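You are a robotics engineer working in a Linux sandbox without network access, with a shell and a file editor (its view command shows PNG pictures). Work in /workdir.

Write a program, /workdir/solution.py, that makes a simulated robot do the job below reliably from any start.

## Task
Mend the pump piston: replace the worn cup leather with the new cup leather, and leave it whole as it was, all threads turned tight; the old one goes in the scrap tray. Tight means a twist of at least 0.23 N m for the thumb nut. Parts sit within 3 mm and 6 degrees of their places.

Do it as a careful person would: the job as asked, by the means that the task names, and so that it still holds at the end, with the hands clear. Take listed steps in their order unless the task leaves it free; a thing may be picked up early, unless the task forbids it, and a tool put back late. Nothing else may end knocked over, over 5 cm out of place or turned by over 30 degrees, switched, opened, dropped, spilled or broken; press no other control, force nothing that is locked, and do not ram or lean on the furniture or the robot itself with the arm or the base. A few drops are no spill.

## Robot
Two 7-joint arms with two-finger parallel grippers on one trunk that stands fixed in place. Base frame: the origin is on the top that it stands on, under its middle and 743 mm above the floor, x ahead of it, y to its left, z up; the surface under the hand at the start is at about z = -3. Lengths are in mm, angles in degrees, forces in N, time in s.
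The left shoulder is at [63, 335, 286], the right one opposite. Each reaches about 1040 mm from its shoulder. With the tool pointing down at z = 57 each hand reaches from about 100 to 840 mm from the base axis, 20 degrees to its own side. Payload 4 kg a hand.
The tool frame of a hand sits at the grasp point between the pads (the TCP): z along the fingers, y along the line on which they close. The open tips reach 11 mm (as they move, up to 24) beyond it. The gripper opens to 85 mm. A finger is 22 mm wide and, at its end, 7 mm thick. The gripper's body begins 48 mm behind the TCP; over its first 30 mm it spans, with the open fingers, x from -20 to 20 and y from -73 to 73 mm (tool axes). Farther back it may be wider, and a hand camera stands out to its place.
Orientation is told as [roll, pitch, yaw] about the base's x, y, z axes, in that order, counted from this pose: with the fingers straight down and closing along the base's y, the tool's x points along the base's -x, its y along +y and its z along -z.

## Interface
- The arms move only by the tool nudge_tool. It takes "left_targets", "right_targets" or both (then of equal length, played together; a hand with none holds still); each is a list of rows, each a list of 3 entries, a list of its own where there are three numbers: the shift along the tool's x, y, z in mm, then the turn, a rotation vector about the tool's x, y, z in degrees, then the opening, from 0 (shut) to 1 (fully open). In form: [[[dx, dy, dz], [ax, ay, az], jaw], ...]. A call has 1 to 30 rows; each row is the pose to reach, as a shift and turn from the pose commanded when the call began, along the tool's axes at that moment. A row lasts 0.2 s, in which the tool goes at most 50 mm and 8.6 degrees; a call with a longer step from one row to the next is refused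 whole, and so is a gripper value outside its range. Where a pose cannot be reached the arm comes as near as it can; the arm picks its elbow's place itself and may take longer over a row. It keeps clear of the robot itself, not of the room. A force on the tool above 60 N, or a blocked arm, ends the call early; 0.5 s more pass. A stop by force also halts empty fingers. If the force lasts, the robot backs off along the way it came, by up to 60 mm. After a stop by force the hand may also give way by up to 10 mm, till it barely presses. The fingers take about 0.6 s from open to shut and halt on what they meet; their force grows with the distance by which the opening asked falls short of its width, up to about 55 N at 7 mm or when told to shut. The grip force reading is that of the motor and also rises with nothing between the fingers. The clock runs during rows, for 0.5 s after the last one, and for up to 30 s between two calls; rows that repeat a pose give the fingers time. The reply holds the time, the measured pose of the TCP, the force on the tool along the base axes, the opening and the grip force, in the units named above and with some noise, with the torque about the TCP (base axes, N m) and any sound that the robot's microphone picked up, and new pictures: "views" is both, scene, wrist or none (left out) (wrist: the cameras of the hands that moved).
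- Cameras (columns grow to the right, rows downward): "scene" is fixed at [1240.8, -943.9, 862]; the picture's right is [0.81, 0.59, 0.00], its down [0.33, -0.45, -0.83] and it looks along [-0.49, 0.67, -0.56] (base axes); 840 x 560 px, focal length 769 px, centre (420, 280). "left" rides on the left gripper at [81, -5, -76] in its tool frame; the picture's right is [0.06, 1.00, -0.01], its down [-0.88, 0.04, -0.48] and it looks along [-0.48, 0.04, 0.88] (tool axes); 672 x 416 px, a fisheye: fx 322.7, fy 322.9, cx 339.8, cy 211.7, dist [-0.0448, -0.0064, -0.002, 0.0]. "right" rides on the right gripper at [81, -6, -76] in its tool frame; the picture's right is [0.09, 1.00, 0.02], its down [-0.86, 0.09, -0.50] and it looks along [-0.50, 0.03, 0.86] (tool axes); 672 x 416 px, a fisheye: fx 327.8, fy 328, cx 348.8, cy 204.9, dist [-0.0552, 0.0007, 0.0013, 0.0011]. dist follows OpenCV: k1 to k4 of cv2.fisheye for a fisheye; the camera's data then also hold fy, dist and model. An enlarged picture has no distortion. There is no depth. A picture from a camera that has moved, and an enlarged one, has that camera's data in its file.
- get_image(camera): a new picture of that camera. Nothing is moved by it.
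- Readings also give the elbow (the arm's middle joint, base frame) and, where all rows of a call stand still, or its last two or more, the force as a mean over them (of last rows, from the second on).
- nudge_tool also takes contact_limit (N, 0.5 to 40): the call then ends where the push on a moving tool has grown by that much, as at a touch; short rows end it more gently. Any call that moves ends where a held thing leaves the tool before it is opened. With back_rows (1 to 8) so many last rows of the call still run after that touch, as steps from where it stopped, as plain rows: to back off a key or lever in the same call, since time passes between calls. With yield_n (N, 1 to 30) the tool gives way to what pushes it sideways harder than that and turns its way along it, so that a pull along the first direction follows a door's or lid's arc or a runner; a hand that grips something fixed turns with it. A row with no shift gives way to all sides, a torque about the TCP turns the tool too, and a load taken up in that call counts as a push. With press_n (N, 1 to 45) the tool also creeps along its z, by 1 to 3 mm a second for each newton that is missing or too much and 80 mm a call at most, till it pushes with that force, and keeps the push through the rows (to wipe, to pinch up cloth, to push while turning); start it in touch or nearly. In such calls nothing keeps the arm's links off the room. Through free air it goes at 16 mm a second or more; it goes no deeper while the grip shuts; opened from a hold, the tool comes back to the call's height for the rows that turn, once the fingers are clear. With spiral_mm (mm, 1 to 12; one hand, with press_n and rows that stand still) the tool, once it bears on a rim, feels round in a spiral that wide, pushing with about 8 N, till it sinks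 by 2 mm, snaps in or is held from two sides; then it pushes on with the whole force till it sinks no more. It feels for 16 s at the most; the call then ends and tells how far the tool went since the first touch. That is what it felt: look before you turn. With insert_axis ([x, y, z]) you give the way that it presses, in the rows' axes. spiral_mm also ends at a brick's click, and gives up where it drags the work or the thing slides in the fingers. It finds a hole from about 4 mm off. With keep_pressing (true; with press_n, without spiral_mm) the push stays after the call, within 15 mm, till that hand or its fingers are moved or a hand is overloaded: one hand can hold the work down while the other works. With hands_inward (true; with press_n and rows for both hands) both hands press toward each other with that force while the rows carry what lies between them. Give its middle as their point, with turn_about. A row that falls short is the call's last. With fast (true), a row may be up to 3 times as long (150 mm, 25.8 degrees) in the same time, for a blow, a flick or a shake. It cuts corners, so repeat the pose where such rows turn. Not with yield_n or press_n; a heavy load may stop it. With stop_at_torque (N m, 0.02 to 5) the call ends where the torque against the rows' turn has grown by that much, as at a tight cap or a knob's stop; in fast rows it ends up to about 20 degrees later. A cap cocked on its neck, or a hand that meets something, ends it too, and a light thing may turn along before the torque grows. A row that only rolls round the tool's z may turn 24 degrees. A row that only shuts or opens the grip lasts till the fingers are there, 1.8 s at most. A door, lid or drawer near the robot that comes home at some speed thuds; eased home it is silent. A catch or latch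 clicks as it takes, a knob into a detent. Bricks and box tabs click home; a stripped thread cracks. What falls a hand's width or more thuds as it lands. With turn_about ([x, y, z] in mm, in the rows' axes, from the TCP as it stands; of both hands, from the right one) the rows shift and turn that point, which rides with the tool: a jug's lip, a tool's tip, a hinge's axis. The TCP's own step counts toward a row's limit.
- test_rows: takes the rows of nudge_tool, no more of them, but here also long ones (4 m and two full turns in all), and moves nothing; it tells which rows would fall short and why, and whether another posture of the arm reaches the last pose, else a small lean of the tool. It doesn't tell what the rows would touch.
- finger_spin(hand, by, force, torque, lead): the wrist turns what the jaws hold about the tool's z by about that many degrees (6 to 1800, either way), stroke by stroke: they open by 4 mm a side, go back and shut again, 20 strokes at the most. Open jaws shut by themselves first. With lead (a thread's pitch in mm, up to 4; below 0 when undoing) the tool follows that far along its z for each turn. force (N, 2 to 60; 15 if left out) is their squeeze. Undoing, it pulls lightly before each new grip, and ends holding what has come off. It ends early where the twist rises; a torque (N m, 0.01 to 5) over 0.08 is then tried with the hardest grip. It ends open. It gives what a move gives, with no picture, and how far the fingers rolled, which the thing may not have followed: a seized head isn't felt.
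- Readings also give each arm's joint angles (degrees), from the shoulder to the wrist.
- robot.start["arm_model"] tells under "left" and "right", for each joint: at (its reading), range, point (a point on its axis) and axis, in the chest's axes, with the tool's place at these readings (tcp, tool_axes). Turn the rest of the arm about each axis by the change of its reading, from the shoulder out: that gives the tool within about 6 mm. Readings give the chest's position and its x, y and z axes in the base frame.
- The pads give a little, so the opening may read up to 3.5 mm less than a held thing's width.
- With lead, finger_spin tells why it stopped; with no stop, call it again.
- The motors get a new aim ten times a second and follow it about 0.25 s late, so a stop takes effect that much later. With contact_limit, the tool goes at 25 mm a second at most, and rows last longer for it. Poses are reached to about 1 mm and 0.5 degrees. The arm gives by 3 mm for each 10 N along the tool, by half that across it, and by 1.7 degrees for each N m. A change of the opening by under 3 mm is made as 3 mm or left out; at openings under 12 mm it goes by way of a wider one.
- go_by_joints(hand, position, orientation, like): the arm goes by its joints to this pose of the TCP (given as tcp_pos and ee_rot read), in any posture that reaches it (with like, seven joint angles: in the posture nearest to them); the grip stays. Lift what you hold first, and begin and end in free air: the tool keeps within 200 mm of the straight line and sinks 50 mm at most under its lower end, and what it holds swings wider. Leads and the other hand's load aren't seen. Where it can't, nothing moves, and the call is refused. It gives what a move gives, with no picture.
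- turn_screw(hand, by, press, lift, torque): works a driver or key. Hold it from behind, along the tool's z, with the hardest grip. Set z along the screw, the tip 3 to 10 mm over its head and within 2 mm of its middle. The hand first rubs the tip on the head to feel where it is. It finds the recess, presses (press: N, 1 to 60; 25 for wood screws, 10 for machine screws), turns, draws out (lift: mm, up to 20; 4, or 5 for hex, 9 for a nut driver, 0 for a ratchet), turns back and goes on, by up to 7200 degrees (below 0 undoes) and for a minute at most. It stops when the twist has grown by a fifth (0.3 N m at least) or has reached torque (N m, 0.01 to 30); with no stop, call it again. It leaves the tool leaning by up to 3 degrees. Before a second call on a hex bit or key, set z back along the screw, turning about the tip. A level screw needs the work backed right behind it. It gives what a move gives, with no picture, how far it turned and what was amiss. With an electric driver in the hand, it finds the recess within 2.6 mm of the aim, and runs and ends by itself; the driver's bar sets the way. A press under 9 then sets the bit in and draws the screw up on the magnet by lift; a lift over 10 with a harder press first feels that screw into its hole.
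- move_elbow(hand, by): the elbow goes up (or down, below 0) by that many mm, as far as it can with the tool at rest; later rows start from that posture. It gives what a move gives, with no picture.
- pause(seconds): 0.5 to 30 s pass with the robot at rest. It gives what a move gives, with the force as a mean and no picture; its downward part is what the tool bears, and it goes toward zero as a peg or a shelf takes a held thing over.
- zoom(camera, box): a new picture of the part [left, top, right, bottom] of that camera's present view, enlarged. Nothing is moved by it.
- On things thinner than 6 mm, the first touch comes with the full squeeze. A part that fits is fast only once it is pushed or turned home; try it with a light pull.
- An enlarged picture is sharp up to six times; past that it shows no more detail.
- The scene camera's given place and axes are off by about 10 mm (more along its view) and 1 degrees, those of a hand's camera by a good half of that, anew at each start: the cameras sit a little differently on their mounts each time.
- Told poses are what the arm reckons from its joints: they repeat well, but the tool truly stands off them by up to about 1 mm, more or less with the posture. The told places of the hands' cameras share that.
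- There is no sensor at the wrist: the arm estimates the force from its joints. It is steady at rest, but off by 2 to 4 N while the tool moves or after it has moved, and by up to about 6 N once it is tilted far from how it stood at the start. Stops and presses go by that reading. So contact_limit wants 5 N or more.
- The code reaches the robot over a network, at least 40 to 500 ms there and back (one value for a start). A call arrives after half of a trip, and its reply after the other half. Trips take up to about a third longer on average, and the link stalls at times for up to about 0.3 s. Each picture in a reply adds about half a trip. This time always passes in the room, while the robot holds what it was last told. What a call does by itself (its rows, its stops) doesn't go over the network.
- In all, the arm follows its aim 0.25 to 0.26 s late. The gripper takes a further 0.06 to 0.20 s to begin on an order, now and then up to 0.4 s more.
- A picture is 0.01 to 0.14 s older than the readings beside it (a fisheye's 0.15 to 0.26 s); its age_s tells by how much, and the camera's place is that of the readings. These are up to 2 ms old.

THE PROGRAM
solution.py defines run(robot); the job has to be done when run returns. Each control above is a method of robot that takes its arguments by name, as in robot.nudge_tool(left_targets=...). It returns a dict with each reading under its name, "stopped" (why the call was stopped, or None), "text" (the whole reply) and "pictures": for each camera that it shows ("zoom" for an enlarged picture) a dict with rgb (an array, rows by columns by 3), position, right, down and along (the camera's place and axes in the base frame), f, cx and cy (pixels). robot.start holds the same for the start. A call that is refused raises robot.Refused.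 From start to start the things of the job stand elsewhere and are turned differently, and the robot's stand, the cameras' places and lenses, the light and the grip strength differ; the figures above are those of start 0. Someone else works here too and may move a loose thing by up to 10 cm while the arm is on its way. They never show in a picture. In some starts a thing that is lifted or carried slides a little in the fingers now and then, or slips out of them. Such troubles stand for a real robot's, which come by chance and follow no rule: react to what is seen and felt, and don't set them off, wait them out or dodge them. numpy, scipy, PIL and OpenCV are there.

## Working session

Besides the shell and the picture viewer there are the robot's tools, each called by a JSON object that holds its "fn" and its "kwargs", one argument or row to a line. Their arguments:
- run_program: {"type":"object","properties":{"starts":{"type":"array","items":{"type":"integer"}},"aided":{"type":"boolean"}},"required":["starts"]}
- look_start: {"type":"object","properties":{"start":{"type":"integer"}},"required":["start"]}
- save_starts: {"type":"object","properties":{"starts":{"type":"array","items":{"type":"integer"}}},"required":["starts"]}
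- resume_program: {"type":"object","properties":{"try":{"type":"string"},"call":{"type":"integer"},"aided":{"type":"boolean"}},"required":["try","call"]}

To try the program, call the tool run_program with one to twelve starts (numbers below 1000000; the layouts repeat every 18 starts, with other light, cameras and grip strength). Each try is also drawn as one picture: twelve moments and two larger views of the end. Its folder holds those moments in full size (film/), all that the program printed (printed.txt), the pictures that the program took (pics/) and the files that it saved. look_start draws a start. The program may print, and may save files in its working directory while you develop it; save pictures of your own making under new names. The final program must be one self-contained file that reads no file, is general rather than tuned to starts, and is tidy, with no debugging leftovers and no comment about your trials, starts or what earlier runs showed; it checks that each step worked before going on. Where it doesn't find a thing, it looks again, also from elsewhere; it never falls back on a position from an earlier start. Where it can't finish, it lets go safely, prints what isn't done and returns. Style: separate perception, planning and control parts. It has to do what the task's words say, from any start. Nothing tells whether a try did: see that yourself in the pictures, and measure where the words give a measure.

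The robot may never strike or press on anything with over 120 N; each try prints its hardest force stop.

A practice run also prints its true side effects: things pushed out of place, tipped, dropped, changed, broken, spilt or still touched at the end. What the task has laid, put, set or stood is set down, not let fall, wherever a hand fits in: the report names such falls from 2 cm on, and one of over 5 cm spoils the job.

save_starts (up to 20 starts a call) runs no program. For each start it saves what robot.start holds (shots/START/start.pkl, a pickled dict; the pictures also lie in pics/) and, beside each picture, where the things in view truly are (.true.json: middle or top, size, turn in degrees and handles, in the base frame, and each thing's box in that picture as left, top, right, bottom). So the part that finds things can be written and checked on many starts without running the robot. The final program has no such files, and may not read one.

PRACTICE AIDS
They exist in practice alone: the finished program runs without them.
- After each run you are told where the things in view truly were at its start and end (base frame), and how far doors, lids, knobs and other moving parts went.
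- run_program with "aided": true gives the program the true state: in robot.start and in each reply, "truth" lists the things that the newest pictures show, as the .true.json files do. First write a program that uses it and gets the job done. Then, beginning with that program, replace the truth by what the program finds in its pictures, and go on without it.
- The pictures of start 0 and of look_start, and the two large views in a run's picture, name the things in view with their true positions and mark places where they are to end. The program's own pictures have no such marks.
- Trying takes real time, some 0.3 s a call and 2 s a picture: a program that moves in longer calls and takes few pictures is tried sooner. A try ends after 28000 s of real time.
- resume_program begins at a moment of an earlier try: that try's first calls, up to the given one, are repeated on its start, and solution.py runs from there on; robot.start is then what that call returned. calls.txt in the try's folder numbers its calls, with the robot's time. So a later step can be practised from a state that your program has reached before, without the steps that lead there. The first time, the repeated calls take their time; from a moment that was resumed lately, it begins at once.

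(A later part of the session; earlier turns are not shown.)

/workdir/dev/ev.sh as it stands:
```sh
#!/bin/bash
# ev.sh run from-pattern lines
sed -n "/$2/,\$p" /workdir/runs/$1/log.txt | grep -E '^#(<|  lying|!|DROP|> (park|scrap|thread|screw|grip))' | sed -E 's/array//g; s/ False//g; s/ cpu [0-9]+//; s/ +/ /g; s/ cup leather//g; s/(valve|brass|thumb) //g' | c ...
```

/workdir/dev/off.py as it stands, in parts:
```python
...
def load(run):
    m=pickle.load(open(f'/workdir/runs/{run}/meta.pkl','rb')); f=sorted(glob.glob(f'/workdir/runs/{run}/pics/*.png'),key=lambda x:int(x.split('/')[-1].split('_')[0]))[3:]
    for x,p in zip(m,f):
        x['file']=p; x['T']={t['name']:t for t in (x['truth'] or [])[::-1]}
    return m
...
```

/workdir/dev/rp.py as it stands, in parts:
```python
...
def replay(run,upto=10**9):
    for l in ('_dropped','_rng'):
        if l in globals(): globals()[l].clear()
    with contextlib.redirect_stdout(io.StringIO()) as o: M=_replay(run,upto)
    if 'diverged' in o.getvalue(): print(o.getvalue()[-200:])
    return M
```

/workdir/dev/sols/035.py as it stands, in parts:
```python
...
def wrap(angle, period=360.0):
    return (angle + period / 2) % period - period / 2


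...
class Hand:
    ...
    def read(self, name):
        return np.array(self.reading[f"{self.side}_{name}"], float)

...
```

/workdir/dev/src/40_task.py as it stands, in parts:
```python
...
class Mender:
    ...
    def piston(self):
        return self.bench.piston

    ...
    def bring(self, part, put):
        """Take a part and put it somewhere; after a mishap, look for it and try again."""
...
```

```bash
cd /workdir && cat dev/src/12_parts.py dev/src/14_table.py; cat dev/slip.py dev/log.py dev/spy.py
```

```text
@dataclass(frozen=True, eq=False)
class Part:
    """A part of the piston at scale 1."""
    name: str
    tubes: tuple
    seat: float                    # height of its foot over the table when it is on the rod
    hue: tuple
    width: float                   # where it is gripped
    pinch: float                   # height over its foot at which it is gripped
    tilt: float = 0.0              # of the tool, so that the palm passes the rod
    spread: float = 16.0           # how far over its width the fingers open
    squeeze: float = FULL_OPENING  # how far under its width the fingers are told to go
    side: float = 90.0             # the lean of its axis when it lies on its side
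    either_way: bool = False       # whether it may end with either face up

    def solid(self, foot, scale, axis=UP):
        return Solid(scale * np.array(self.tubes), foot, axis)

    def shows_as(self, view, solid):
        return clearness(view, solid) > 0.45 and self.likeness(hue_of(view, solid)) > 0.4

    def likeness(self, hues):
        """How well hues fit the part, from 0 to 1."""
        return np.nan_to_num(np.exp(-(np.linalg.norm(hues - self.hue, axis=-1) / 0.55) ** 4))


WORN = Part("worn cup leather", ((24.7, 27.3, 0, 16.4), (5.4, 26.3, -0.2, 3.6), (5.4, 23.6, 3.3, 3.9)),
            26.8, (0.08, -0.07), 55, 9, tilt=40, spread=22, squeeze=8, either_way=True)
NEW = replace(WORN, name="new cup leather", hue=(0.4, -0.55), either_way=False)
FOLLOWER = Part("brass follower", ((5.4, 22.5, 0, 5.8), (5.4, 13.45, 5.8, 23)), 30.5, (0.25, -0.7), 27, 19,
                spread=11, side=118)
RUBBER = Part("valve rubber", ((5.6, 17.25, 0, 7.7),), 53.5, (0.75, 0.0), 34.5, 7, squeeze=5, either_way=True)
WEIGHT = Part("valve weight", ((5.7, 12.4, 0, 12.3),), 61.3, (0.1, -0.05), 25, 7.5, either_way=True)
CAGE = Part("valve cage", ((19.3, 22.5, 0, 5.5), (5.5, 22.5, 45, 49), (5.5, 10.5, 49, 58.9)),
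            36.3, (-0.11, -0.15), 21, 55.5)
NUT = Part("thumb nut", ((5.3, 15.35, 4.4, 14.3), (5.3, 8.0, 0, 4.4)), 95.2, (0.25, -0.7), 31, 8)
STACK = (FOLLOWER, RUBBER, WEIGHT, CAGE, NUT)
BAR = 22  # the angle that a bar of the cage spans


@dataclass(frozen=True, eq=False)
class Piston:
    """Where the rod's axis meets the table, the piston's scale, and how far the nut is from tight."""
    foot: np.ndarray
    scale: float = 1.03
    slack: float = 1.0

    @property
    def table(self):
        return self.foot[2]

    @property
    def rod(self):
        return Solid(self.scale * np.array([(0, 4.8, 26.8, 109.5)]), self.foot, UP)

    @property
    def stand(self):
        return Solid(self.scale * np.array([(0, 23, 0, 26.8)]), self.foot, UP)

    @property
    def top(self):
        return self.rod.at(self.rod.height)

    def seated(self, part):
        return part.solid(self.foot + UP * (self.scale * part.seat + self.slack * (part is NUT)), self.scale)

    def outside(self):
        """What shows of the whole piston, as one solid: nut, cage roof and the leather's wall."""
        tubes = [np.add(part.tubes[k], [0, 0, part.seat, part.seat]) for part, k in ((NUT, 0), (CAGE, 1), (WORN, 0))]
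        return Solid(self.scale * np.array(tubes), self.foot, UP)


def part_in(view, part, guess, reach, rise, lean=0.01):
    """A part's solid where an enlarged picture shows it near a guess, or None."""
    solid = located(view, guess, reach, rise, lean)
    return solid if part.shows_as(view, solid) else None


def lead_over_flipped(view, part, solid):
    """How much more clearly a picture shows a part just so than the other way up."""
    if part.either_way:
        return 1.0
    return clearness(view, solid) - clearness(view, fitted([view], solid.pointing(-solid.axis), 2))


def levelled(part, solid):
    """A measured solid, made exactly level if it nearly is, and face up if either face will do."""
    axis = solid.axis * (-1 if part.either_way and solid.axis[2] < 0 else 1)
    return solid.pointing(np.sign(axis[2]) * UP if abs(axis[2]) > 0.99 else axis)


@dataclass(frozen=True)
class Sighting:
    """How clearly a part showed, in what pose, and in which view."""
    evidence: float = 0.0
    solid: Solid = None
    view: View = None


def fallen_part_in(views, part, guess, spots, others):
    """The best sighting of a part that rests anyhow near one of some spots; it counts less on other parts."""
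    solid = lying(views, guess, part.side, spots, 24)
    likeness = min(1, 1.2 * max(part.likeness(hue_of(view, solid)) for view in views))
    alone = all(np.linalg.norm(solid.middle - other.middle) > 0.5 * (solid.radius + other.radius) for other in others)
    return Sighting(evidence(views, solid, 0.3) * likeness * (1 if alone else 0.7), levelled(part, solid), views[0])


def quarter_mean(angles):
    """The mean of bearings that are alike if they differ by quarter turns."""
    return np.angle(np.exp(4j * np.radians(angles)).sum(), deg=True) / 4


def bar_in(view, cage):
    """The bearing of one of an upright cage's four bars, a strip of its hue between two edges; or None."""
    view, facing = view.coarsened(cage.middle, 5.0), bearing(view.eye - cage.foot)
    heights = np.linspace(0.4, 0.65, 10) * cage.height

    def wall(angles, radius):
        return np.array([cage.at(height) + radius * level(angle) for angle in angles for height in heights])

    def edges(angles):
        points = wall(angles, cage.radius)
        return view.edge_fit(points, view.normals(points, UP)).reshape(len(angles), -1).mean(1)

    angles = facing + np.arange(-45, 45)
    hues = hue(view.lookup(view.tones, wall(angles, 0.97 * cage.radius)))
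    unlike = np.linalg.norm(hues - hue_of(view, cage), axis=1).reshape(len(angles), -1).mean(1)
    near = facing + wrap(quarter_mean(angles[unlike.argsort()[:BAR + 2]]) - facing, 90) + span(BAR / 2, 0.5)
    scores = edges(near - BAR / 2) + edges(near + BAR / 2)
    return near[scores.argmax()] if scores.max() > 0.85 else None


def piston_colours(view, piston):
    """How well the nut's brass stands out from the cage's green, from 0 to 1."""
    nut = piston.seated(NUT)
    contrast = np.subtract(NUT.hue, CAGE.hue)
    seen = hue_of(view, nut) - hue_of(view.past(nut), piston.seated(CAGE))
    return float(np.clip(np.nan_to_num(2 * seen @ contrast / (contrast @ contrast)), 0, 1))


def likely_pistons(view, guess, reach):
    """Places within reach of a guess where a picture may show the piston, the best first."""
    view = view.coarsened(guess.top, 1.0)
    shifts, scores = scanned(view, guess.outside(), reach)
    found = [(scores[k], replace(guess, foot=guess.foot + shifts[k])) for k in best_apart(shifts, scores, 12, 30)]
    return [piston for _, piston in sorted(found, key=lambda one: -one[0] * (0.5 + piston_colours(view, one[1])))]


def piston_in(view, guess, reach):
    """The piston as one enlarged picture shows it, or None."""
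    for piston in likely_pistons(view, guess, reach)[:2]:
        outside = located(view, piston.outside(), 6, 30, lean=1.0)
        piston = replace(piston, foot=outside.at(outside.height) - UP * outside.height)
        if clearness(view, outside) > 0.5 and piston_colours(view, piston) > 0.5:
            return piston
    return None


def calibrated(sightings, finely=True):
    """The hand camera's mounting error and the piston, from pairs of a view and the piston in it."""
    spread = np.array([4, 4, 8, 0.5, 0.5, 0.5, 50, 50, 50, 0.06, 2])
    first = np.r_[np.zeros(6), sightings[-1][1].foot, Piston.scale, Piston.slack]

    def misses(x):
        rows = [(x - first) / spread]
        for view, seen in sightings:
            true_view, sight = view.corrected(x[:6]), (seen.top - view.eye) @ view.axes / seen.scale
            miss = (Piston(x[6:9], x[9]).top - true_view.eye) @ true_view.axes - sight * x[9]
            rows.append((miss - 0.85 * unit(sight) * (miss @ unit(sight))) / (0.003 * np.linalg.norm(sight)))
        return np.concatenate(rows)

    def pairs(x):
        piston = Piston(x[6:9], x[9], x[10])
        nut, under = piston.seated(NUT), replace(piston.outside(), tubes=piston.outside().tubes[1:])
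        views = [view.corrected(x[:6]) for view, _ in sightings]
        return ([(view.past(piston.rod), nut) for view in views]
                + [(view.past(nut, piston.rod), under) for view in views])

    x = least_squares(misses, first).x
    if finely:
        x = adjusted(pairs, x, spread)
    return x[:6], Piston(x[6:9], x[9], x[10])


TALLEST = 300.0  # taken for the height of whatever no view has seen past
TRAY_FLOOR, TRAY_RIM = 4.0, 26.0
PLATE = np.array([130.0, 80.0, 10.0])  # under the piston, at scale 1
JAWS = np.array([64.0, 44.0, 22.0])    # that hold it on the plate


def level_grid(centre, reach, step):
    """Points on the level of a centre, as rows by columns by 3."""
    x, y = np.meshgrid(span(reach, step), span(reach, step))
    return centre + np.dstack([x, y, 0 * x])


def round_about(view, piston):
    """Points on the table round the piston that a view shows."""
    points = piston.foot + [radius * level(angle) for radius in range(100, 300, 10) for angle in range(0, 360, 4)]
    return points[view.shows(points)]


def hue_off_table(view, piston):
    """Per pixel, how its hue differs from the table's."""
    hues = hue(cv2.GaussianBlur(view.tones, (0, 0), 1.0))
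    return hues - np.median(view.lookup(hues, round_about(view, piston)), axis=0)


def bare_table(view, piston):
    """The pixels of a wide view that show the bare table top."""
    steep = np.linalg.norm(ndimage.gaussian_gradient_magnitude(view.tones, 0.7, axes=(0, 1)), axis=2) > 0.085
    alike = np.linalg.norm(hue_off_table(view, piston) / [0.06, 0.13], axis=2) < 1
    patches, _ = ndimage.label(ndimage.binary_opening(alike & ~steep, iterations=3))
    counts = np.bincount(view.lookup(patches, round_about(view, piston)))
    large = np.flatnonzero(counts[1:] > 0.08 * counts.sum()) + 1
    return ndimage.binary_dilation(np.isin(patches, large))


@dataclass(frozen=True, eq=False)
class Oblong:
    """A plate or tray: the middle of its floor, its sides, the first side's bearing, and its rim over the floor."""
    p: np.ndarray
    size: np.ndarray
    heading: float
    rim: float = 0.0

    def inset(self, points):
        """How far inside the outline the points lie."""
        local = (points - self.p) @ np.column_stack([level(self.heading), level(self.heading + 90)])
        return (self.size / 2 - np.abs(local)).min(-1)


def tray_in(view, piston):
    """The tray as a blue-grey oblong that a wide view shows whole, or None."""
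    grid = level_grid(piston.foot, 520, 2.0)
    blue = hue_off_table(view, piston) @ [-1, 1]
    foot, rim = (view.lookup(blue, grid + z * UP) for z in (0, TRAY_RIM))
    found = []
    for least in np.arange(0.1, 0.8, 0.08):
        mask = ndimage.binary_fill_holes(foot > least) & ndimage.binary_fill_holes(rim > least)
        mask = cv2.morphologyEx(np.uint8(mask), cv2.MORPH_OPEN, cv2.getStructuringElement(cv2.MORPH_ELLIPSE, (9, 9)))
        for contour in cv2.findContours(mask, cv2.RETR_EXTERNAL, cv2.CHAIN_APPROX_NONE)[0]:
            middle, sides, heading = cv2.minAreaRect(contour)
            tray = Oblong(grid[0, 0] + at_height(np.multiply(middle, 2), TRAY_FLOOR), np.multiply(sides, 2),
                          heading, TRAY_RIM - TRAY_FLOOR)
            if 80 < tray.size.min() < 130 and 100 < tray.size.max() < 165:
                full, inset = cv2.contourArea(contour) / np.prod(sides), tray.inset(grid)
                shade = np.median(foot[inset > 0])
                if full > 0.86 and shade > 0.22 and view.shows(grid[inset > -4] + TRAY_RIM * UP).all():
                    found.append((shade + full - abs(least / shade - 0.3), tray))
    return max(found, key=lambda one: one[0], default=(0, None))[1]


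class Bench:
    """What is known of the table: the piston, the tray, the parts' places, and how high the rest may be."""

    def __init__(self, piston, views):
        self.piston, self.tray = piston, None
        self.places = {part: piston.seated(part) for part in (WORN, *STACK)}
        self.grid = level_grid(piston.foot, 520, 10.0)
        self.heights = np.full(self.grid.shape[:2], TALLEST)
        for view in views:
            self.take_in(view)
        size, jaws = piston.scale * PLATE, piston.scale * JAWS
        plates = [Oblong(piston.foot + size * UP, size[:2], heading) for heading in range(0, 180, 2)]
        self.plate = max(plates, key=lambda plate: np.mean(self.heights[plate.inset(self.grid) > -4] > 0))
        self.jaws = Oblong(piston.foot + jaws * UP, jaws[:2], self.plate.heading)
        self.heights[self.plate.inset(self.grid) > -30] = 0

    def away_from(self, p):
        return np.linalg.norm((self.grid - p)[..., :2], axis=2)

    def take_in(self, view):
        """Lower the heights to where a wide view sees the table past them, and note the tray."""
        bare = np.pad(bare_table(view, self.piston)[1:-1, 1:-1], 1)
        for z in np.arange(0, TALLEST, 10.0):
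            self.heights[view.lookup(bare, self.grid + z * UP) & (self.heights > z)] = z
        tray = tray_in(view, self.piston)
        if tray:
            self.tray = tray
            self.heights[tray.inset(self.grid) > -15] = 0

    def place(self, part, solid):
        self.places[part] = solid
        self.heights[self.away_from(solid.middle) < solid.radius + 13 + solid.height / 2 * (solid.lean > 30)] = 0

    def on_rod(self, part):
        return part in self.places and apart(self.places[part].middle, self.piston.foot) < 8

    def is_seated(self, part):
        return self.on_rod(part) and abs(self.places[part].foot[2] - self.piston.seated(part).foot[2]) < 4

    def in_tray(self, solid):
        return self.tray.inset(solid.middle) > solid.radius - 5

    def in_the_open(self, solid, share=0.6):
        """Whether there is a share of bare table round a solid, unlike round a picture on the leaflet."""
        return np.mean(self.heights[np.abs(self.away_from(solid.middle) - solid.radius - 25) < 10] < 45) > share

    def floors(self, p, reach):
        """The point at each height at which something within reach of it may rest."""
        rod = self.piston.rod
        if apart(p, rod.foot) < 8:
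            return [rod.at(height) for height in np.arange(self.piston.stand.height, rod.height, 7)]
        raised = [at_height(p, floor.p[2]) for floor in (self.plate, self.tray) if floor.inset(p) > -reach]
        return [at_height(p, self.piston.table), *raised]

    def changed_spots(self, pairs, part):
        """Where a part may have come to lie, the likeliest first; each pair is two wide views from one place."""
        grid = level_grid(self.piston.foot + 10 * UP, 480, 3.0)
        points = grid.reshape(-1, 3)
        known = [replace(solid, tubes=np.array([(0, solid.radius + 5, -3, solid.height + 4)]))
                 for solid in (self.piston.outside(), *self.places.values())]
        changes = []
        for before, now in pairs:
            tones = now.lookup(now.tones, grid)
            change = tones - before.lookup(before.tones, grid)
            change = np.linalg.norm(change - ndimage.median_filter(change, (25, 25, 1)), axis=2).clip(0, 0.5)
            change *= (before.shows(points) & now.past(*known).shows(points)).reshape(change.shape)
            change *= part.likeness(hue(tones)) * (1 - 0.6 * now.lookup(bare_table(now, self.piston), grid))
            changes.append(ndimage.gaussian_filter(ndimage.grey_opening(change, 3), 3))
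        scores = np.average(np.sort(changes, axis=0)[-2:], axis=0, weights=[3, 1]).ravel()
        return [points[k] for k in best_apart(points, scores, 10, 45)
                if scores[k] > 0.03 and self.in_the_open(part.solid(points[k], 1.0), 0.3)]

    def likely_places(self, view, part):
        """Where a wide view may show a part on the table, the best first."""
        solid = part.solid(self.piston.foot, self.piston.scale)
        shifts, scores = scanned(view, solid, 420)
        for taken in [self.piston.rod, *self.places.values()]:
            scores[np.linalg.norm((solid.foot + shifts - taken.foot)[:, :2], axis=1) < 30] = 0
        found = [(scores[k], solid.moved(shifts[k])) for k in best_apart(shifts, scores, 12, 20)]
        found = [(score * part.likeness(hue_of(view, solid)), solid) for score, solid in found
                 if self.in_the_open(solid)]
        return [solid for score, solid in sorted(found, key=lambda one: -one[0]) if score > 0.25]




# Development harness: lets parts fall on purpose, so that the recovery can be tested.
_follow=Hand.follow; _lift=Mender.lift_clear; _rng=[]; _dropped=[]
def _slift(self,hand):
    if not _rng: _rng.append(np.random.default_rng(int(abs(self.robot.start['right_tcp_pos'][0])*10+self.robot.start['pictures']['scene']['f']*100)+SEED))
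    g=_rng[0]; hand.left_mm=g.uniform(15,260) if not self.mishaps and g.random()<CHANCE.get(hand.part.name,.4) else None; hand.foot=self.piston.foot; hand.armed=hand.load
    _lift(self,hand)
def _sfollow(self,poses,bound=False,**o):
    poses=list(poses)
    if self.part and getattr(self,'left_mm',None) and self.armed is self.load and not bound and not o:
        p=self.aim_p
        for k,P in enumerate(poses):
            self.left_mm-=np.linalg.norm(P.p-p); p=P.p
            if self.left_mm<0:
                self.left_mm=None; a=max(k-8,0); _follow(self,poses[:a]); rest=poses[a:k+2]; rows=[self._row(P) for P in rest]
                for r in rows[max(k-a-1,0):]: r[2]=min((self.width+9)/85,1)
                self.reading=self.robot.nudge_tool(**{self.side+'_targets':rows}); self.aim_p,self.aim_axes=self.p,self.axes
                print('#DROP',self.part.name,'%.0f'%apart(self.p,self.foot),'z %.0f'%self.carried.lowest); self.set_opening(self.opening); return 'the held thing left the tool'
    return _follow(self,poses,bound,**o)
Hand.follow=_sfollow; Mender.lift_clear=_slift
SEED,CHANCE=1,{'valve cage':.9,'thumb nut':.4}
MOST_MISHAPS=5


def _wrap(name):
    f=getattr(Mender,name)
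    def g(self,*a,**k):
        part=next((x for x in a if isinstance(x,Part)),None) or next((x.part for x in a if isinstance(x,Hand)),None)
        old=self.robot.tag; self.robot.tag=name+' '+(part.name if part else ''); print('#>',self.robot.tag,'call',self.robot.n,'cpu',int(time.process_time()))
        try: r=f(self,*a,**k)
        finally: self.robot.tag=old
        def err(s):
            t=self.robot.T.get(part.name)
            return t and 'err %s yaw %s tilt %s/%.0f'%(s.middle-t['centre'],t['yaw'],t['tilt'],s.lean)
        if name=='look_at': print('#< look_at',part.name,'ev %.2f'%r.evidence,'guess',a[1].middle[:2],r.solid and r.solid.middle,r.solid and err(r.solid))
        if name=='seen_on_rod': print('#<',name,part.name,r,r and self.bench.places[part].foot,r and err(self.bench.places[part]),r and name=='seen_on_rod' and self.bench.places[part].foot-self.piston.seated(part).foot)
        if name=='check_load': print('#< load',part.name,'seen-exp',r and r.foot-a[0].carried.foot,'exp-true',err(a[0].carried))
        if name=='survey': print('#< survey',self.main.side,self.piston,self.main.camera_error,self.bench.tray,self.bars)
        return r
    setattr(Mender,name,g)
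for _n in 'survey look_from_afar look_from_near find_tray find look_at seen_on_rod grip unscrew part_from_leather park scrap check_load thread screw_on bring free_hands'.split():
    if hasattr(Mender,_n): _wrap(_n)
_part_in=part_in
def part_in(view,part,guess,*a,**k):
    r=_part_in(view,part,guess,*a,**k); s=r or located(view,guess,*a,**k)
    print('#  part_in',part.name,'OK' if r else 'NO',s.foot-guess.foot,'clear %.2f'%clearness(view,s),'hue','%.2f %.2f'%tuple(hue_of(view,s)),'lean %.0f'%angle_between(s.axis,guess.axis))
    return r
def run(robot):
    import traceback,builtins
    said=[]; f=open('log.txt','w',buffering=1)
    def pr(*a,**k):
        if len(a)==1 and isinstance(a[0],str) and a[0][:1] not in '# .': said.append(a[0][:70].replace(' slipped out of the fingers','!').replace('cup leather','').replace('valve ','').replace('thumb ','').replace('brass ','').replace('the ','')); builtins.print('#!',*a,file=f)
        else: builtins.print(*a,**k,file=f)
    globals()['print']=pr
    try: Mender(Spy(robot)).mend()
    except Exception: builtins.print(traceback.format_exc(),file=f); said.append(traceback.format_exc()[-400:])
    builtins.print(' | '.join(said)[-500:])
import pickle,time
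np.set_printoptions(precision=1,suppress=True,linewidth=200)
SKIP=('clock','chest','_tcp_pos','_ee_rot','_force','_mean force','_wrist_torque','_width','_grip_force','_joint angles','_elbow','joints allow','head pan','stopped')
class Spy:
    def __init__(s,robot):
        s.r=robot; s.start=robot.start; s.Refused=robot.Refused; s.T={t['name']:t for t in robot.start.get('truth') or []}; s.meta=[]; s.tag=''; s.last=robot.start; s.t0=time.time(); s.n=0; s.keep('start',robot.start)
    def keep(s,name,r):
        with open('replies.pkl','ab') as f: pickle.dump((name,dict(r,pictures={c:{k:v for k,v in p.items() if k!='rgb'} for c,p in (r.get('pictures') or {}).items()})),f)
    def __getattr__(s,name):
        def f(**kw):
            s.n+=1
            try: r=getattr(s.r,name)(**kw)
            except s.Refused as e: s.keep(name,dict(refused=str(e))); raise
            s.keep(name,r)
            for t in r.get('truth') or []: s.T.setdefault(t['name'],{}).update(t)
            if 'clock' in r and 'left_width' in r and name not in('get_image','zoom'):
                s.last=r
                side=kw.get('hand') or ('left' if 'left_targets' in kw else 'right'); g=lambda k:r.get(side+'_'+k)
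                extra=[l for l in r['text'].split('\n') if not any(k in l.split(':')[0] for k in SKIP)]
                print(' ',name[:6],r['clock'],int(time.time()-s.t0),side[0],g('tcp_pos'),g('ee_rot'),'F',g('mean force') or g('force'),'T',g('wrist_torque')[2],'w',g('width'),g('grip_force'),'j',np.round(g('joint angles')).astype(int).tolist(),(r['stopped'] or '')[:110],extra or '')
            for c,p in (r.get('pictures') or {}).items():
                s.meta.append(dict(tag=s.tag,cam=kw.get('camera',c),kind=c,pic={k:v for k,v in p.items() if k!='rgb'},truth=r.get('truth'),read={k:v for k,v in s.last.items() if 'tcp' in k or 'rot' in k or 'width' in k}))
                pickle.dump(s.meta,open('meta.pkl','wb'))
            return r
        return f
```

```bash
cd /workdir && cat dev/cagetest.py; for r in 035_start46 032_start117; do echo $r; ls runs/$r | head -20; done; tail -12 runs/032_start117/printed.txt; W=150 dev/ev.sh 035_start46 'bring' 400 | tail -32
```

```text
def _mend(self):
    self.get_ready(); self.survey(); self.bring(NUT,self.park); T=self.robot.T; c0=np.array(T['valve cage']['centre'],float)
    hand=self.take(CAGE,self.main); g=np.random.default_rng(int(self.piston.foot[0]*10)+1); hand.look(hand.carried.foot,60)
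    z0=T['valve rubber']['centre'][2]; seated=self.piston.seated(CAGE); stuck=0; load=hand.load
    P0=hand.pose.shifted(seated.foot-hand.carried.foot); seat=P0.p[2]; yaw=lambda:round(wrap(T['valve cage']['yaw']-T['valve rubber']['yaw'],90))
    for k in range(30):
        if not stuck:
            hand.move(P0.shifted(g.uniform(33,45)*self.scale*UP+g.uniform(.3,1.1)*level(g.uniform(0,360))),settle=1)
            hand.set_opening(34); hand.part=hand.load=None; hand.move(hand.pose.raised(10)); hand.look(seated.middle,60)
            d=np.array(T['valve cage']['centre'])-c0; tilt=T['valve cage']['tilt']
            if tilt>8: print('#T askew',tilt); break
            hand.go(P0.shifted(d*[.5,.5,1]),step=8,settle=1); hand.set_opening(0); hand.part,hand.load=CAGE,load
        b=[]
        if d[2]>3 or stuck:
            hand.lower_to(seat-3,step=2.5,contact_limit=8); b.append(round(hand.p[2]-seat))
            for n in (6,12,20,30):
                if b[-1]<3: break
                H=hand.pose; hand.follow(subdivided([H,replace(H,heading=H.heading+16),replace(H,heading=H.heading-16),H],30,8),press_n=n); b.append(round(hand.p[2]-seat))
        hand.move(P0.raised(hand.p[2]-seat+2),P0.raised(40),step=8); hand.look(hand.carried.foot,60); dz=T['valve rubber']['centre'][2]-z0
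        print('#T' if b or dz>2 else '#U',k,d[2],b,'rubber %.0f'%dz,'yaw',yaw())
        stuck=stuck+1 if dz>5 else 0
        if stuck>2: break
Mender.mend=_mend
035_start46
calls.txt
film
film.png
log.txt
meta.pkl
pics
printed.txt
replies.pkl
solution.py
032_start117
calls.txt
film
film.png
pics
printed.txt
solution.py
thumb nut: the thumb nut slipped out of the fingers
thumb nut: the fingers met something on their way down
thumb nut: the fingers met something on their way down
thumb nut: the fingers met something on their way down
thumb nut: the fingers met something on their way down
thumb nut: the fingers met something on their way down
thumb nut: the fingers met something on their way down
Stopped: the tries with the thumb nut failed. Not done: take off the thumb nut; take off the valve cage; take off the valve weight; take off the valve rubber; take off the brass follower; lay the worn cup leather in the scrap tray; fit the new cup leather; fit the brass follower; fit the valve rubber; fit the valve weight; fit the valve cage; screw the thumb nut tight.
#> park cage call 158
#! cage: the cage slipped out of the fingers
#< seen_on_rod cage
#< look_at cage ev 0.74 guess [247.1 -3.5] [237.5 -3.4 12.3] err [ 0.5 0.6 -0.7] yaw 69.0 tilt 90/90
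#> grip cage call 181
#> park cage call 188
#! cage: the cage slipped out of the fingers
#< seen_on_rod cage
#< look_at cage ev 0.65 guess [304.1 -3.5] [325. -9.5 12.3] err [-0. -0.5 -0.7] yaw -100.0 tilt 90/90
#> grip cage call 213
#> park cage call 219
#< look_at cage ev 0.79 guess [304.2 -12.1] [307. -11.9 19.1] err [-0. 0.1 0.1] yaw -97.0 tilt 0/0
#> grip cage call 230
#> park cage call 235
#> grip weight call 240
#> park weight call 246
#DROP weight 81 z 63
#! weight: the weight slipped out of the fingers
#< seen_on_rod weight
#< look_at weight ev 0.79 guess [505.1 -45.5] [509.4 -42.7 -2.6] err [0.4 0.3 0.4] yaw 16.0 tilt 0/0
#> grip weight call 269
#! weight: the weight slipped out of the fingers
#< seen_on_rod weight
#< look_at weight ev 0.80 guess [511.1 -48.5] [510.8 -46.3 -2.9] err [-0.2 -0.3 0.1] yaw -9.0 tilt 0/0
#> grip weight call 298
#! weight: the fingers met something on their way down
#< look_at weight ev 0.82 guess [510.8 -46.3] [510.6 -46.4 -3.3] err [-0.4 -0.4 -0.3] yaw -9.0 tilt 0/0
#! weight: no hand has room to grip it
#< look_at weight ev 0.82 guess [510.6 -46.4] [510.7 -46.3 -3.2] err [-0.3 -0.3 -0.2] yaw -9.0 tilt 0/0
#> grip weight call 316
#! weight: the fingers met something on their way down
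#! Stopped: the tries with the weight failed. Not done: take off the weight; take off the rubber; take off the follower; lay the worn in the scrap tra
```

```bash
cd /workdir && cat dev/pm.py; grep -n -A8 '#> grip valve weight call 298' runs/035_start46/log.txt | cut -c1-220; grep -n -A8 '#> grip valve weight call 316' runs/035_start46/log.txt | cut -c1-220; grep -n -A8 '#> grip valve weight call 269' runs/035_start46/log.txt | cut -c1-220; grep '#< survey' runs/035_start46/log.txt; ls runs/035_start46/pics | tail -4; cat dev/rp.py; ls dev/sols
```

```text
import sys,glob,cv2,numpy as np
run,a,b=sys.argv[1],int(sys.argv[2]),int(sys.argv[3]); kind=sys.argv[4] if len(sys.argv)>4 else 'zoom'; cols=int(sys.argv[5]) if len(sys.argv)>5 else 8
F=[f for f in sorted(glob.glob(f'/workdir/runs/{run}/pics/*_{kind}.png')) if a<=int(f.split('/')[-1].split('_')[0])<=b]
w=1600//cols; ims=[]
for f in F:
    i=cv2.imread(f); i=cv2.resize(i,(w,int(i.shape[0]*w/i.shape[1])),interpolation=cv2.INTER_AREA); cv2.putText(i,f.split('/')[-1][:3],(3,16),0,.55,(0,255,255),2); ims.append(i)
h=max(i.shape[0] for i in ims); M=np.zeros((h*((len(ims)-1)//cols+1),w*cols,3),np.uint8)
for k,i in enumerate(ims): M[k//cols*h:k//cols*h+i.shape[0],k%cols*w:k%cols*w+w]=i
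cv2.imwrite('/tmp/m.png',M)
321:#> grip valve weight call 298 cpu 129
322-  move_e 803.8 1073 r [503.5, -46.0, 93.5] [-0.1, -0.1, -20.3] F [0.5, -0.1, 0.1] T 0.15 w 40.3 0.0 j [25, 43, -13, 86, 12, 52, 118]  ['right hand out of reach, approached as far as the arm can: row 1']
323-  nudge_ 809.0 1077 r [507.4, -45.9, 93.7] [-0.3, -0.1, -167.0] F [-0.4, 0.0, -0.8] T 0.06 w 40.3 0.1 j [47, 44, 25, 87, -22, 55, -2]  
324-  nudge_ 813.4 1081 r [510.2, -46.5, 52.1] [0.2, 0.0, 90.2] F [0.13, 0.37, -0.99] T 0.1 w 40.3 0.0 j [58, 54, 48, 88, -45, 59, -88]  
325-  nudge_ 814.4 1081 r [510.6, -46.9, 42.3] [0.2, 0.0, 90.2] F [-0.6, -0.1, -0.6] T 0.14 w 40.3 0.0 j [58, 55, 48, 88, -46, 58, -87]  
326-  nudge_ 816.6 1083 r [512.4, -46.8, 24.3] [-0.2, -0.1, 90.1] F [0.4, -0.2, 0.6] T 0.1 w 40.3 0.0 j [58, 56, 46, 89, -47, 55, -86] stopped in row 7 (right hand): the force on the tool changed by as much as was asked;
327-#! valve weight: the fingers met something on their way down
328-#> free_hands  call 303 cpu 129
329-  nudge_ 818.0 1084 r [511.9, -46.5, 66.0] [-0.2, -0.1, 90.1] F [0.1, 0.5, 0.2] T 0.03 w 40.3 0.1 j [59, 52, 48, 88, -44, 60, -88]  
346:#> grip valve weight call 316 cpu 141
347-  nudge_ 861.8 1142 r [507.5, -44.7, 92.2] [0.0, -0.1, -167.1] F [0.6, 0.7, -0.1] T 0.07 w 40.3 0.0 j [45, 44, 22, 86, -19, 54, -5]  
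348-  nudge_ 866.2 1145 r [510.8, -46.2, 51.7] [-0.1, 0.0, 90.1] F [1.01, 0.51, -0.75] T 0.14 w 40.3 0.0 j [58, 53, 46, 88, -43, 57, -89]  
349-  nudge_ 867.1 1146 r [511.2, -47.0, 41.8] [-0.1, 0.0, 90.0] F [0.1, 1.0, 0.4] T 0.09 w 40.3 0.1 j [57, 54, 45, 89, -43, 56, -89]  
350-  nudge_ 869.2 1147 r [512.7, -46.4, 24.1] [-0.6, 0.0, 90.0] F [0.8, -0.2, 1.9] T 0.13 w 40.3 0.0 j [57, 55, 44, 89, -45, 53, -88] stopped in row 6 (right hand): the force on the tool changed by as much as was asked;
351-#! valve weight: the fingers met something on their way down
352-#! Stopped: the tries with the valve weight failed. Not done: take off the valve weight; take off the valve rubber; take off the brass follower; lay the worn cup leather in the scrap tray; fit the new cup leather; fi
353-#> free_hands  call 320 cpu 141
354-  nudge_ 870.5 1148 r [512.3, -46.5, 66.1] [-0.6, -0.1, 90.0] F [-0.5, 1.1, -0.6] T 0.07 w 40.3 0.0 j [58, 52, 46, 88, -41, 58, -90]  
290:#> grip valve weight call 269 cpu 112
291-  move_e 719.1 979 r [511.7, -49.4, 93.3] [-0.1, 0.1, 150.1] F [0.0, -0.5, -0.4] T 0.1 w 40.0 0.1 j [39, 43, 12, 86, -10, 52, -53]  ['right hand out of reach, approached as far as the arm can: row 1']
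292-  nudge_ 723.1 983 r [509.5, -42.4, 52.9] [0.1, 0.1, 89.9] F [0.52, -0.08, -0.77] T 0.17 w 40.0 0.0 j [48, 48, 26, 87, -25, 51, -103]  
293-  nudge_ 724.0 983 r [508.8, -42.0, 42.4] [0.1, 0.1, 89.9] F [0.5, 0.4, -0.6] T 0.19 w 40.0 0.0 j [48, 49, 26, 88, -26, 49, -102]  
294-  nudge_ 726.0 985 r [509.4, -43.0, 17.3] [0.1, 0.1, 89.9] F [-0.8, 0.0, 0.6] T 0.11 w 40.0 0.0 j [47, 52, 25, 88, -27, 46, -101]  
295-  nudge_ 727.5 986 r [509.4, -42.9, 17.6] [0.1, 0.1, 89.9] F [-0.93, 0.08, 0.86] T 0.11 w 23.7 49.5 j [47, 51, 25, 88, -27, 46, -101]  
296-  nudge_ 729.4 989 r [509.3, -42.7, 43.0] [0.0, 0.1, 89.9] F [-0.1, 0.0, -0.1] T 0.03 w 0.0 39.8 j [48, 49, 26, 88, -26, 49, -102] stopped in row 5 (right hand): the held thing left the tool; the commanded pose is no
297-#! valve weight: the valve weight slipped out of the fingers
298-#> free_hands  call 275 cpu 112
#< survey right Piston(foot=array([535.1, -96.5,  -8.9]), scale=np.float64(0.9689527245823132), slack=np.float64(-0.1272662904871493)) [-0.   3.8  7.6 -0.3  0.4 -0.1] Oblong(p=array([832.4, -63.6,  -4.9]), size=array([104.6, 125.3]), heading=85.60128784179688, rim=22.0) -41.7952739619603
364_zoom.json
364_zoom.png
366_zoom.json
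366_zoom.png
# exec after setting RUN: gives replay(RUN,upto) with the code of that run
exec(open('/workdir/dev/off.py').read())
import re,io,contextlib,os
_p=f'/workdir/runs/{RUN}/solution.py'
exec(open(_p if os.path.exists(_p) else f'/workdir/dev/sols/{RUN[:3]}.py').read())
np.set_printoptions(precision=2,suppress=True,linewidth=200)
Replay.tag=''
def callof(run,pat,k=0,after='#DROP'):
    return int(re.findall(pat+r'.* call (\d+)',open(f'/workdir/runs/{run}/log.txt').read().split(after)[-1])[k])
_replay=replay
def replay(run,upto=10**9):
    for l in ('_dropped','_rng'):
        if l in globals(): globals()[l].clear()
    with contextlib.redirect_stdout(io.StringIO()) as o: M=_replay(run,upto)
    if 'diverged' in o.getvalue(): print(o.getvalue()[-200:])
    return M
035.py
```

```bash
cd /workdir && python dev/pm.py 035_start46 340 366 zoom 6; python - <<'E'
import cv2
m=cv2.imread('/tmp/m.png'); print(m.shape)
E
```

```text
(266, 1596, 3)
```

View /tmp/m.png

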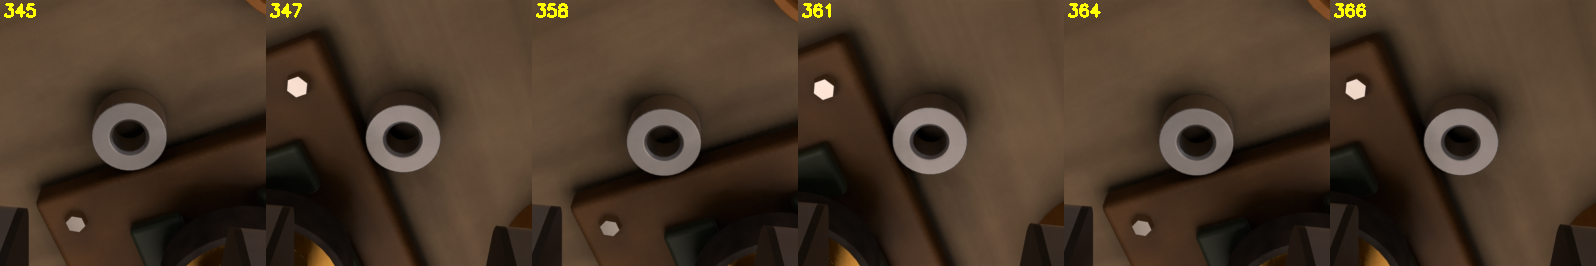

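```bash
cd /workdir && cat dev/off.py | head -60; python - <<'E'
import pickle
f=open('/workdir/runs/035_start46/replies.pkl','rb'); n,r=pickle.load(f)
for t in r['truth']: print({k:v for k,v in t.items() if k in('name','centre','size','yaw','top')})
E
```

```text
import glob,pickle,sys,time
exec(''.join(open(f).read() for f in sorted(glob.glob('/workdir/dev/src/*.py'))))
np.set_printoptions(precision=2,suppress=True,linewidth=200)
def load(run):
    m=pickle.load(open(f'/workdir/runs/{run}/meta.pkl','rb')); f=sorted(glob.glob(f'/workdir/runs/{run}/pics/*.png'),key=lambda x:int(x.split('/')[-1].split('_')[0]))[3:]
    for x,p in zip(m,f):
        x['file']=p; x['T']={t['name']:t for t in (x['truth'] or [])[::-1]}
    return m
def view(x):
    pic=dict(x['pic'],rgb=cv2.imread(x['file'])[...,::-1].copy()); s=x['cam']; r=x['read']
    hand=None if s=='scene' else (np.array(r[s+'_tcp_pos']),Rotation.from_euler('xyz',r[s+'_ee_rot'],degrees=True).as_matrix()@TOOL_DOWN,r[s+'_width'])
    return View.of(pic,hand)
def draw(v,*solids,k=1,im=None):
    if im is None: im=cv2.resize(v.picture['rgb'][...,::-1].copy(),None,fx=k,fy=k,interpolation=cv2.INTER_CUBIC)
    for s in solids:
        p,n,_=shown_outline(v,s,1.5)
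        for q in v.project(p): cv2.circle(im,tuple(np.int32(((q+.5)*k-.5)*16)),12,(255,255,0),-1,cv2.LINE_AA,4)
    return im
def mont(ims,cols,w,out='/tmp/m.png'):
    ims=[cv2.resize(i,(w,int(i.shape[0]*w/i.shape[1])),interpolation=cv2.INTER_AREA) for i in ims]; h=max(i.shape[0] for i in ims)
    M=np.zeros((h*((len(ims)-1)//cols+1),w*cols,3),np.uint8)
    for k,i in enumerate(ims): M[k//cols*h:k//cols*h+i.shape[0],k%cols*w:k%cols*w+w]=i
    cv2.imwrite(out,M)
import json
def shot(n):
    st=pickle.load(open(f'/workdir/shots/{n}/start.pkl','rb')); T={}
    for f in glob.glob(f'/workdir/shots/{n}/**/*.true.json',recursive=True):
        j=json.load(open(f))
        for t in (j if isinstance(j,list) else j['things']): T.setdefault(t['name'],{}).update(t)
    V={c:View.of(p,None if c=='scene' else (np.array(st[c+'_tcp_pos']),Rotation.from_euler('xyz',st[c+'_ee_rot'],degrees=True).as_matrix()@TOOL_DOWN,85.)) for c,p in st['pictures'].items()}
    return st,V,T
SHOTS=list(range(20))+[31,49,67,85]

class End(BaseException): pass
class Replay:
    class Refused(Exception): pass
    def __init__(s,run,upto=10**9):
        s.R=[]; s.n=0; s.upto=upto; f=open(f'/workdir/runs/{run}/replies.pkl','rb'); s.T={}
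        while True:
            try: s.R.append(pickle.load(f))
            except EOFError: break
        files=sorted(glob.glob(f'/workdir/runs/{run}/pics/*.png'),key=lambda x:int(x.split('/')[-1].split('_')[0]))
        for _,r in s.R:
            for c,p in r['pictures'].items():
                p['file']=next(x for x in files if c in x.split('/')[-1] or c=='zoom'); files.remove(p['file'])
        s.start=s.get(0)
    def get(s,k):
        r=s.R[k][1]
        for t in r.get('truth') or []: s.T.setdefault(t['name'],{}).update(t)
        if 'refused' in r: raise s.Refused(r['refused'])
        return dict(r,pictures={c:dict(p,rgb=cv2.imread(p['file'])[...,::-1].copy()) for c,p in r['pictures'].items()})
    def __getattr__(s,name):
        def f(**kw):
            s.n+=1
            if s.n>s.upto or s.n>=len(s.R): raise End()
            if s.R[s.n][0]!=name: print('diverged at',s.n,name,s.R[s.n][0]); raise End()
            return s.get(s.n)
        return f
def replay(run,upto=10**9):
    M=Mender(Replay(run,upto))
{'name': 'new cup leather', 'centre': [576.0, 2.0, -1.0], 'size': [53.0, 53.0, 16.0], 'yaw': -103.0}
{'name': 'brass follower', 'centre': [535.0, -97.0, 32.0], 'size': [44.0, 44.0, 22.0], 'yaw': 5.0}
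{'name': 'valve rubber', 'centre': [535.0, -97.0, 47.0], 'size': [34.0, 34.0, 7.0], 'yaw': 5.0}
{'name': 'valve weight', 'centre': [535.0, -97.0, 57.0], 'size': [24.0, 24.0, 12.0], 'yaw': 5.0}
{'name': 'valve cage', 'centre': [535.0, -97.0, 55.0], 'size': [44.0, 44.0, 57.0], 'yaw': 5.0}
{'name': 'thumb nut', 'centre': [535.0, -97.0, 90.0], 'size': [30.0, 30.0, 14.0], 'yaw': 5.0}
{'name': 'worn cup leather', 'centre': [535.0, -97.0, 25.0], 'size': [53.0, 53.0, 16.0], 'yaw': 5.0}
{'name': 'scrap tray', 'top': [831.0, -63.0, -5.0], 'size': [116.0, 96.0], 'yaw': -4.0}
{'name': 'pump piston leaflet', 'centre': [495.0, 258.0, 122.0], 'size': [416.0, 191.0, 263.0], 'yaw': 22.0}
{'name': 'firebrick', 'centre': [314.0, -316.0, 2.0], 'size': [97.0, 54.0, 22.0], 'yaw': 4.0}
```

```bash
cd /workdir && tail -8 dev/off.py; cat > /tmp/pl.py <<'E'
import sys
RUN=sys.argv[1]
exec(open('/workdir/dev/rp.py').read())
n=int(re.findall(r'#> bring.* call (\d+)',open(f'/workdir/runs/{RUN}/log.txt').read())[0])
M=replay(RUN,n)
B=M.bench; T=M.robot.T
views=list(M.first_looks.values())
pickle.dump(dict(views=[(v.picture,v.eye,v.axes,v.hand) for v in views],foot=B.piston.foot,scale=B.piston.scale,heading=B.plate.heading,true=T['worn cup leather']['yaw']),open(f'/tmp/pl_{RUN}.pkl','wb'))
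print(RUN,'plate',B.plate.heading,'true',T['worn cup leather']['yaw'],'err',wrap(B.plate.heading-T['worn cup leather']['yaw'],90),'tray',B.tray.p-T['scrap tray']['top'],B.tray.size,T['scrap tray']['size'],round(wrap(B.tray.heading-T['scrap tray']['yaw'],90)))
E
nproc; ls -d runs/035_* | xargs -n1 basename | xargs -P4 -n1 python /tmp/pl.py
```

```text
    M=Mender(Replay(run,upto))
    try: M.mend()
    except End: pass
    return M
def hmap(h,foot,marks=()):
    im=cv2.applyColorMap(np.uint8(np.sqrt(h/300)*255),cv2.COLORMAP_JET); im=cv2.resize(im,None,fx=6,fy=6,interpolation=cv2.INTER_NEAREST)
    for p,r in marks: cv2.circle(im,tuple(np.int32((np.array(p[:2])-foot[:2]+525)*.6)),int(r*.6),(255,255,255),1)
    return im[::-1].copy()
2
035_start42 plate 0 true 6.0 err -6.0 tray [0.16 2.67 0.31] [141.18 114.1 ] [134.0, 107.0, 26.0] -1
035_start39 plate 0 true -5.0 err 5.0 tray [ 0.52  1.87 -0.98] [116.25 136.61] [131.0, 114.0, 27.0] 0
035_start40 plate 0 true 1.0 err -1.0 tray [0.23 0.19 1.05] [127.97 106.13] [125.0, 106.0, 26.0] 0
035_start41 plate 0 true 0.0 err 0.0 tray [-0.47  2.66 -0.13] [122.88 119.29] [121.0, 116.0, 24.0] 1
035_start43 plate 0 true 6.0 err -6.0 tray [2.   0.09 1.51] [129.27 100.69] [131.0, 102.0, 25.0] -1
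035_start44 plate 4 true 1.0 err 3.0 tray [1.91 3.05 0.31] [139.41 107.85] [139.0, 107.0, 27.0] 0
035_start45 plate 8 true 4.0 err 4.0 tray [ 2.07 -1.21 -0.86] [116. 132.] [126.0, 114.0, 26.0] 0
035_start46 plate 6 true 5.0 err 1.0 tray [ 1.35 -0.63  0.13] [104.61 125.32] [126.0, 106.0, 24.0] 0
035_start47 plate 4 true 6.0 err -2.0 tray [1.75 0.95 0.66] [139.32 103.29] [137.0, 104.0, 23.0] 0
035_start48 plate 10 true 4.0 err 6.0 tray [2.55 1.5  0.24] [109.68 145.71] [140.0, 107.0, 26.0] 0
035_start50 plate 0 true 2.0 err -2.0 tray [-0.21 -1.43 -1.05] [112.49 139.8 ] [136.0, 110.0, 27.0] 0
035_start51 plate 6 true 4.0 err 2.0 tray [0.22 1.27 1.48] [109.16 120.19] [122.0, 107.0, 23.0] 0
```

```bash
cd /workdir && python - <<'E'
import glob,re,numpy as np
np.set_printoptions(precision=2,suppress=True)
for name in ('valve rubber','valve weight','valve cage','thumb nut','brass follower','new cup leather','worn cup leather'):
    H=[]
    for f in glob.glob('runs/0[23]*/log.txt')+glob.glob('runs/0[23]*/printed.txt'):
        for m in re.finditer(r'part_in %s (OK|NO) .* clear ([\d.]+) hue (\S+) (\S+)'%name,open(f).read()):
            if float(m[2])>.65: H.append((float(m[3]),float(m[4])))
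    H=np.array(H); print(name,len(H),np.nanpercentile(H,[0,5,50,95,100],axis=0).T.tolist())
E
W=150 dev/ev.sh 035_start47 'bring' 400 | tail -22
```

```text
valve rubber 104 [[0.64, 0.67, 0.78, 0.86, 0.91], [-0.47, -0.42, -0.17, -0.05, 0.05]]
valve weight 82 [[0.02, 0.04, 0.17, 0.34, 0.42], [-0.32, -0.2595, -0.14, -0.0004999999999999716, 0.04]]
valve cage 116 [[-0.16, -0.14250000000000002, -0.08, -0.02, 0.06], [-0.33, -0.28250000000000003, -0.22, -0.1375, -0.07]]
thumb nut 103 [[0.17, 0.19, 0.28, 0.36, 0.38], [-1.09, -0.989, -0.73, -0.5910000000000001, -0.55]]
#> grip cage call 820
#> thread cage call 825
#DROP cage 35 z 113
#! cage: the cage slipped out of the fingers
#< seen_on_rod cage
#< look_at cage ev 0.65 guess [483.7 218.6] [505.4 203.8 12.8] err [ 1.4 0.8 -0.2] yaw -102.0 tilt 90/91
#> grip cage call 851
#> park cage call 858
#< look_at cage ev 0.68 guess [559.5 152.2] [560.7 147.5 12.6] err [ 1.7 -0.5 -0.4] yaw -80.0 tilt 90/90
#> grip cage call 868
#> park cage call 873
#< look_at cage ev 0.79 guess [552.8 142.2] [552.4 140.7 19.4] err [ 1.4 -0.3 -0.6] yaw 50.0 tilt 0/0
#> grip cage call 884
#> thread cage call 889
#< load cage seen-exp None exp-true err [0.5 0.1 0.2] yaw 6.0 tilt 0/0
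#< seen_on_rod cage True [465.8 -9.2 26.3] err [ 0.8 -0.2 -0.3] yaw 6.0 tilt 0/0 [ 0.1 0.1 -0.3]
#< look_at nut ev 1.00 guess [426.9 97.5] [427.1 97.5 -2. ] err [1.1 0.5 0. ] yaw 13.0 tilt 0/0
#> grip nut call 900
#> screw_on nut call 905
#< load nut seen-exp None exp-true err [ 0.9 -0.2 0.1] yaw 83.0 tilt 0/0
#< seen_on_rod nut True [465.7 -9.4 83.5] err [ 1.7 -0.4 0.4] yaw -53.0 tilt 0/0 [ 0. -0.1 -1.4]
#! The piston is mended.Traceback (most recent call last):
  File "<stdin>", line 7, in <module>
ValueError: could not convert string to float: '[0.20999999344348907,'
```

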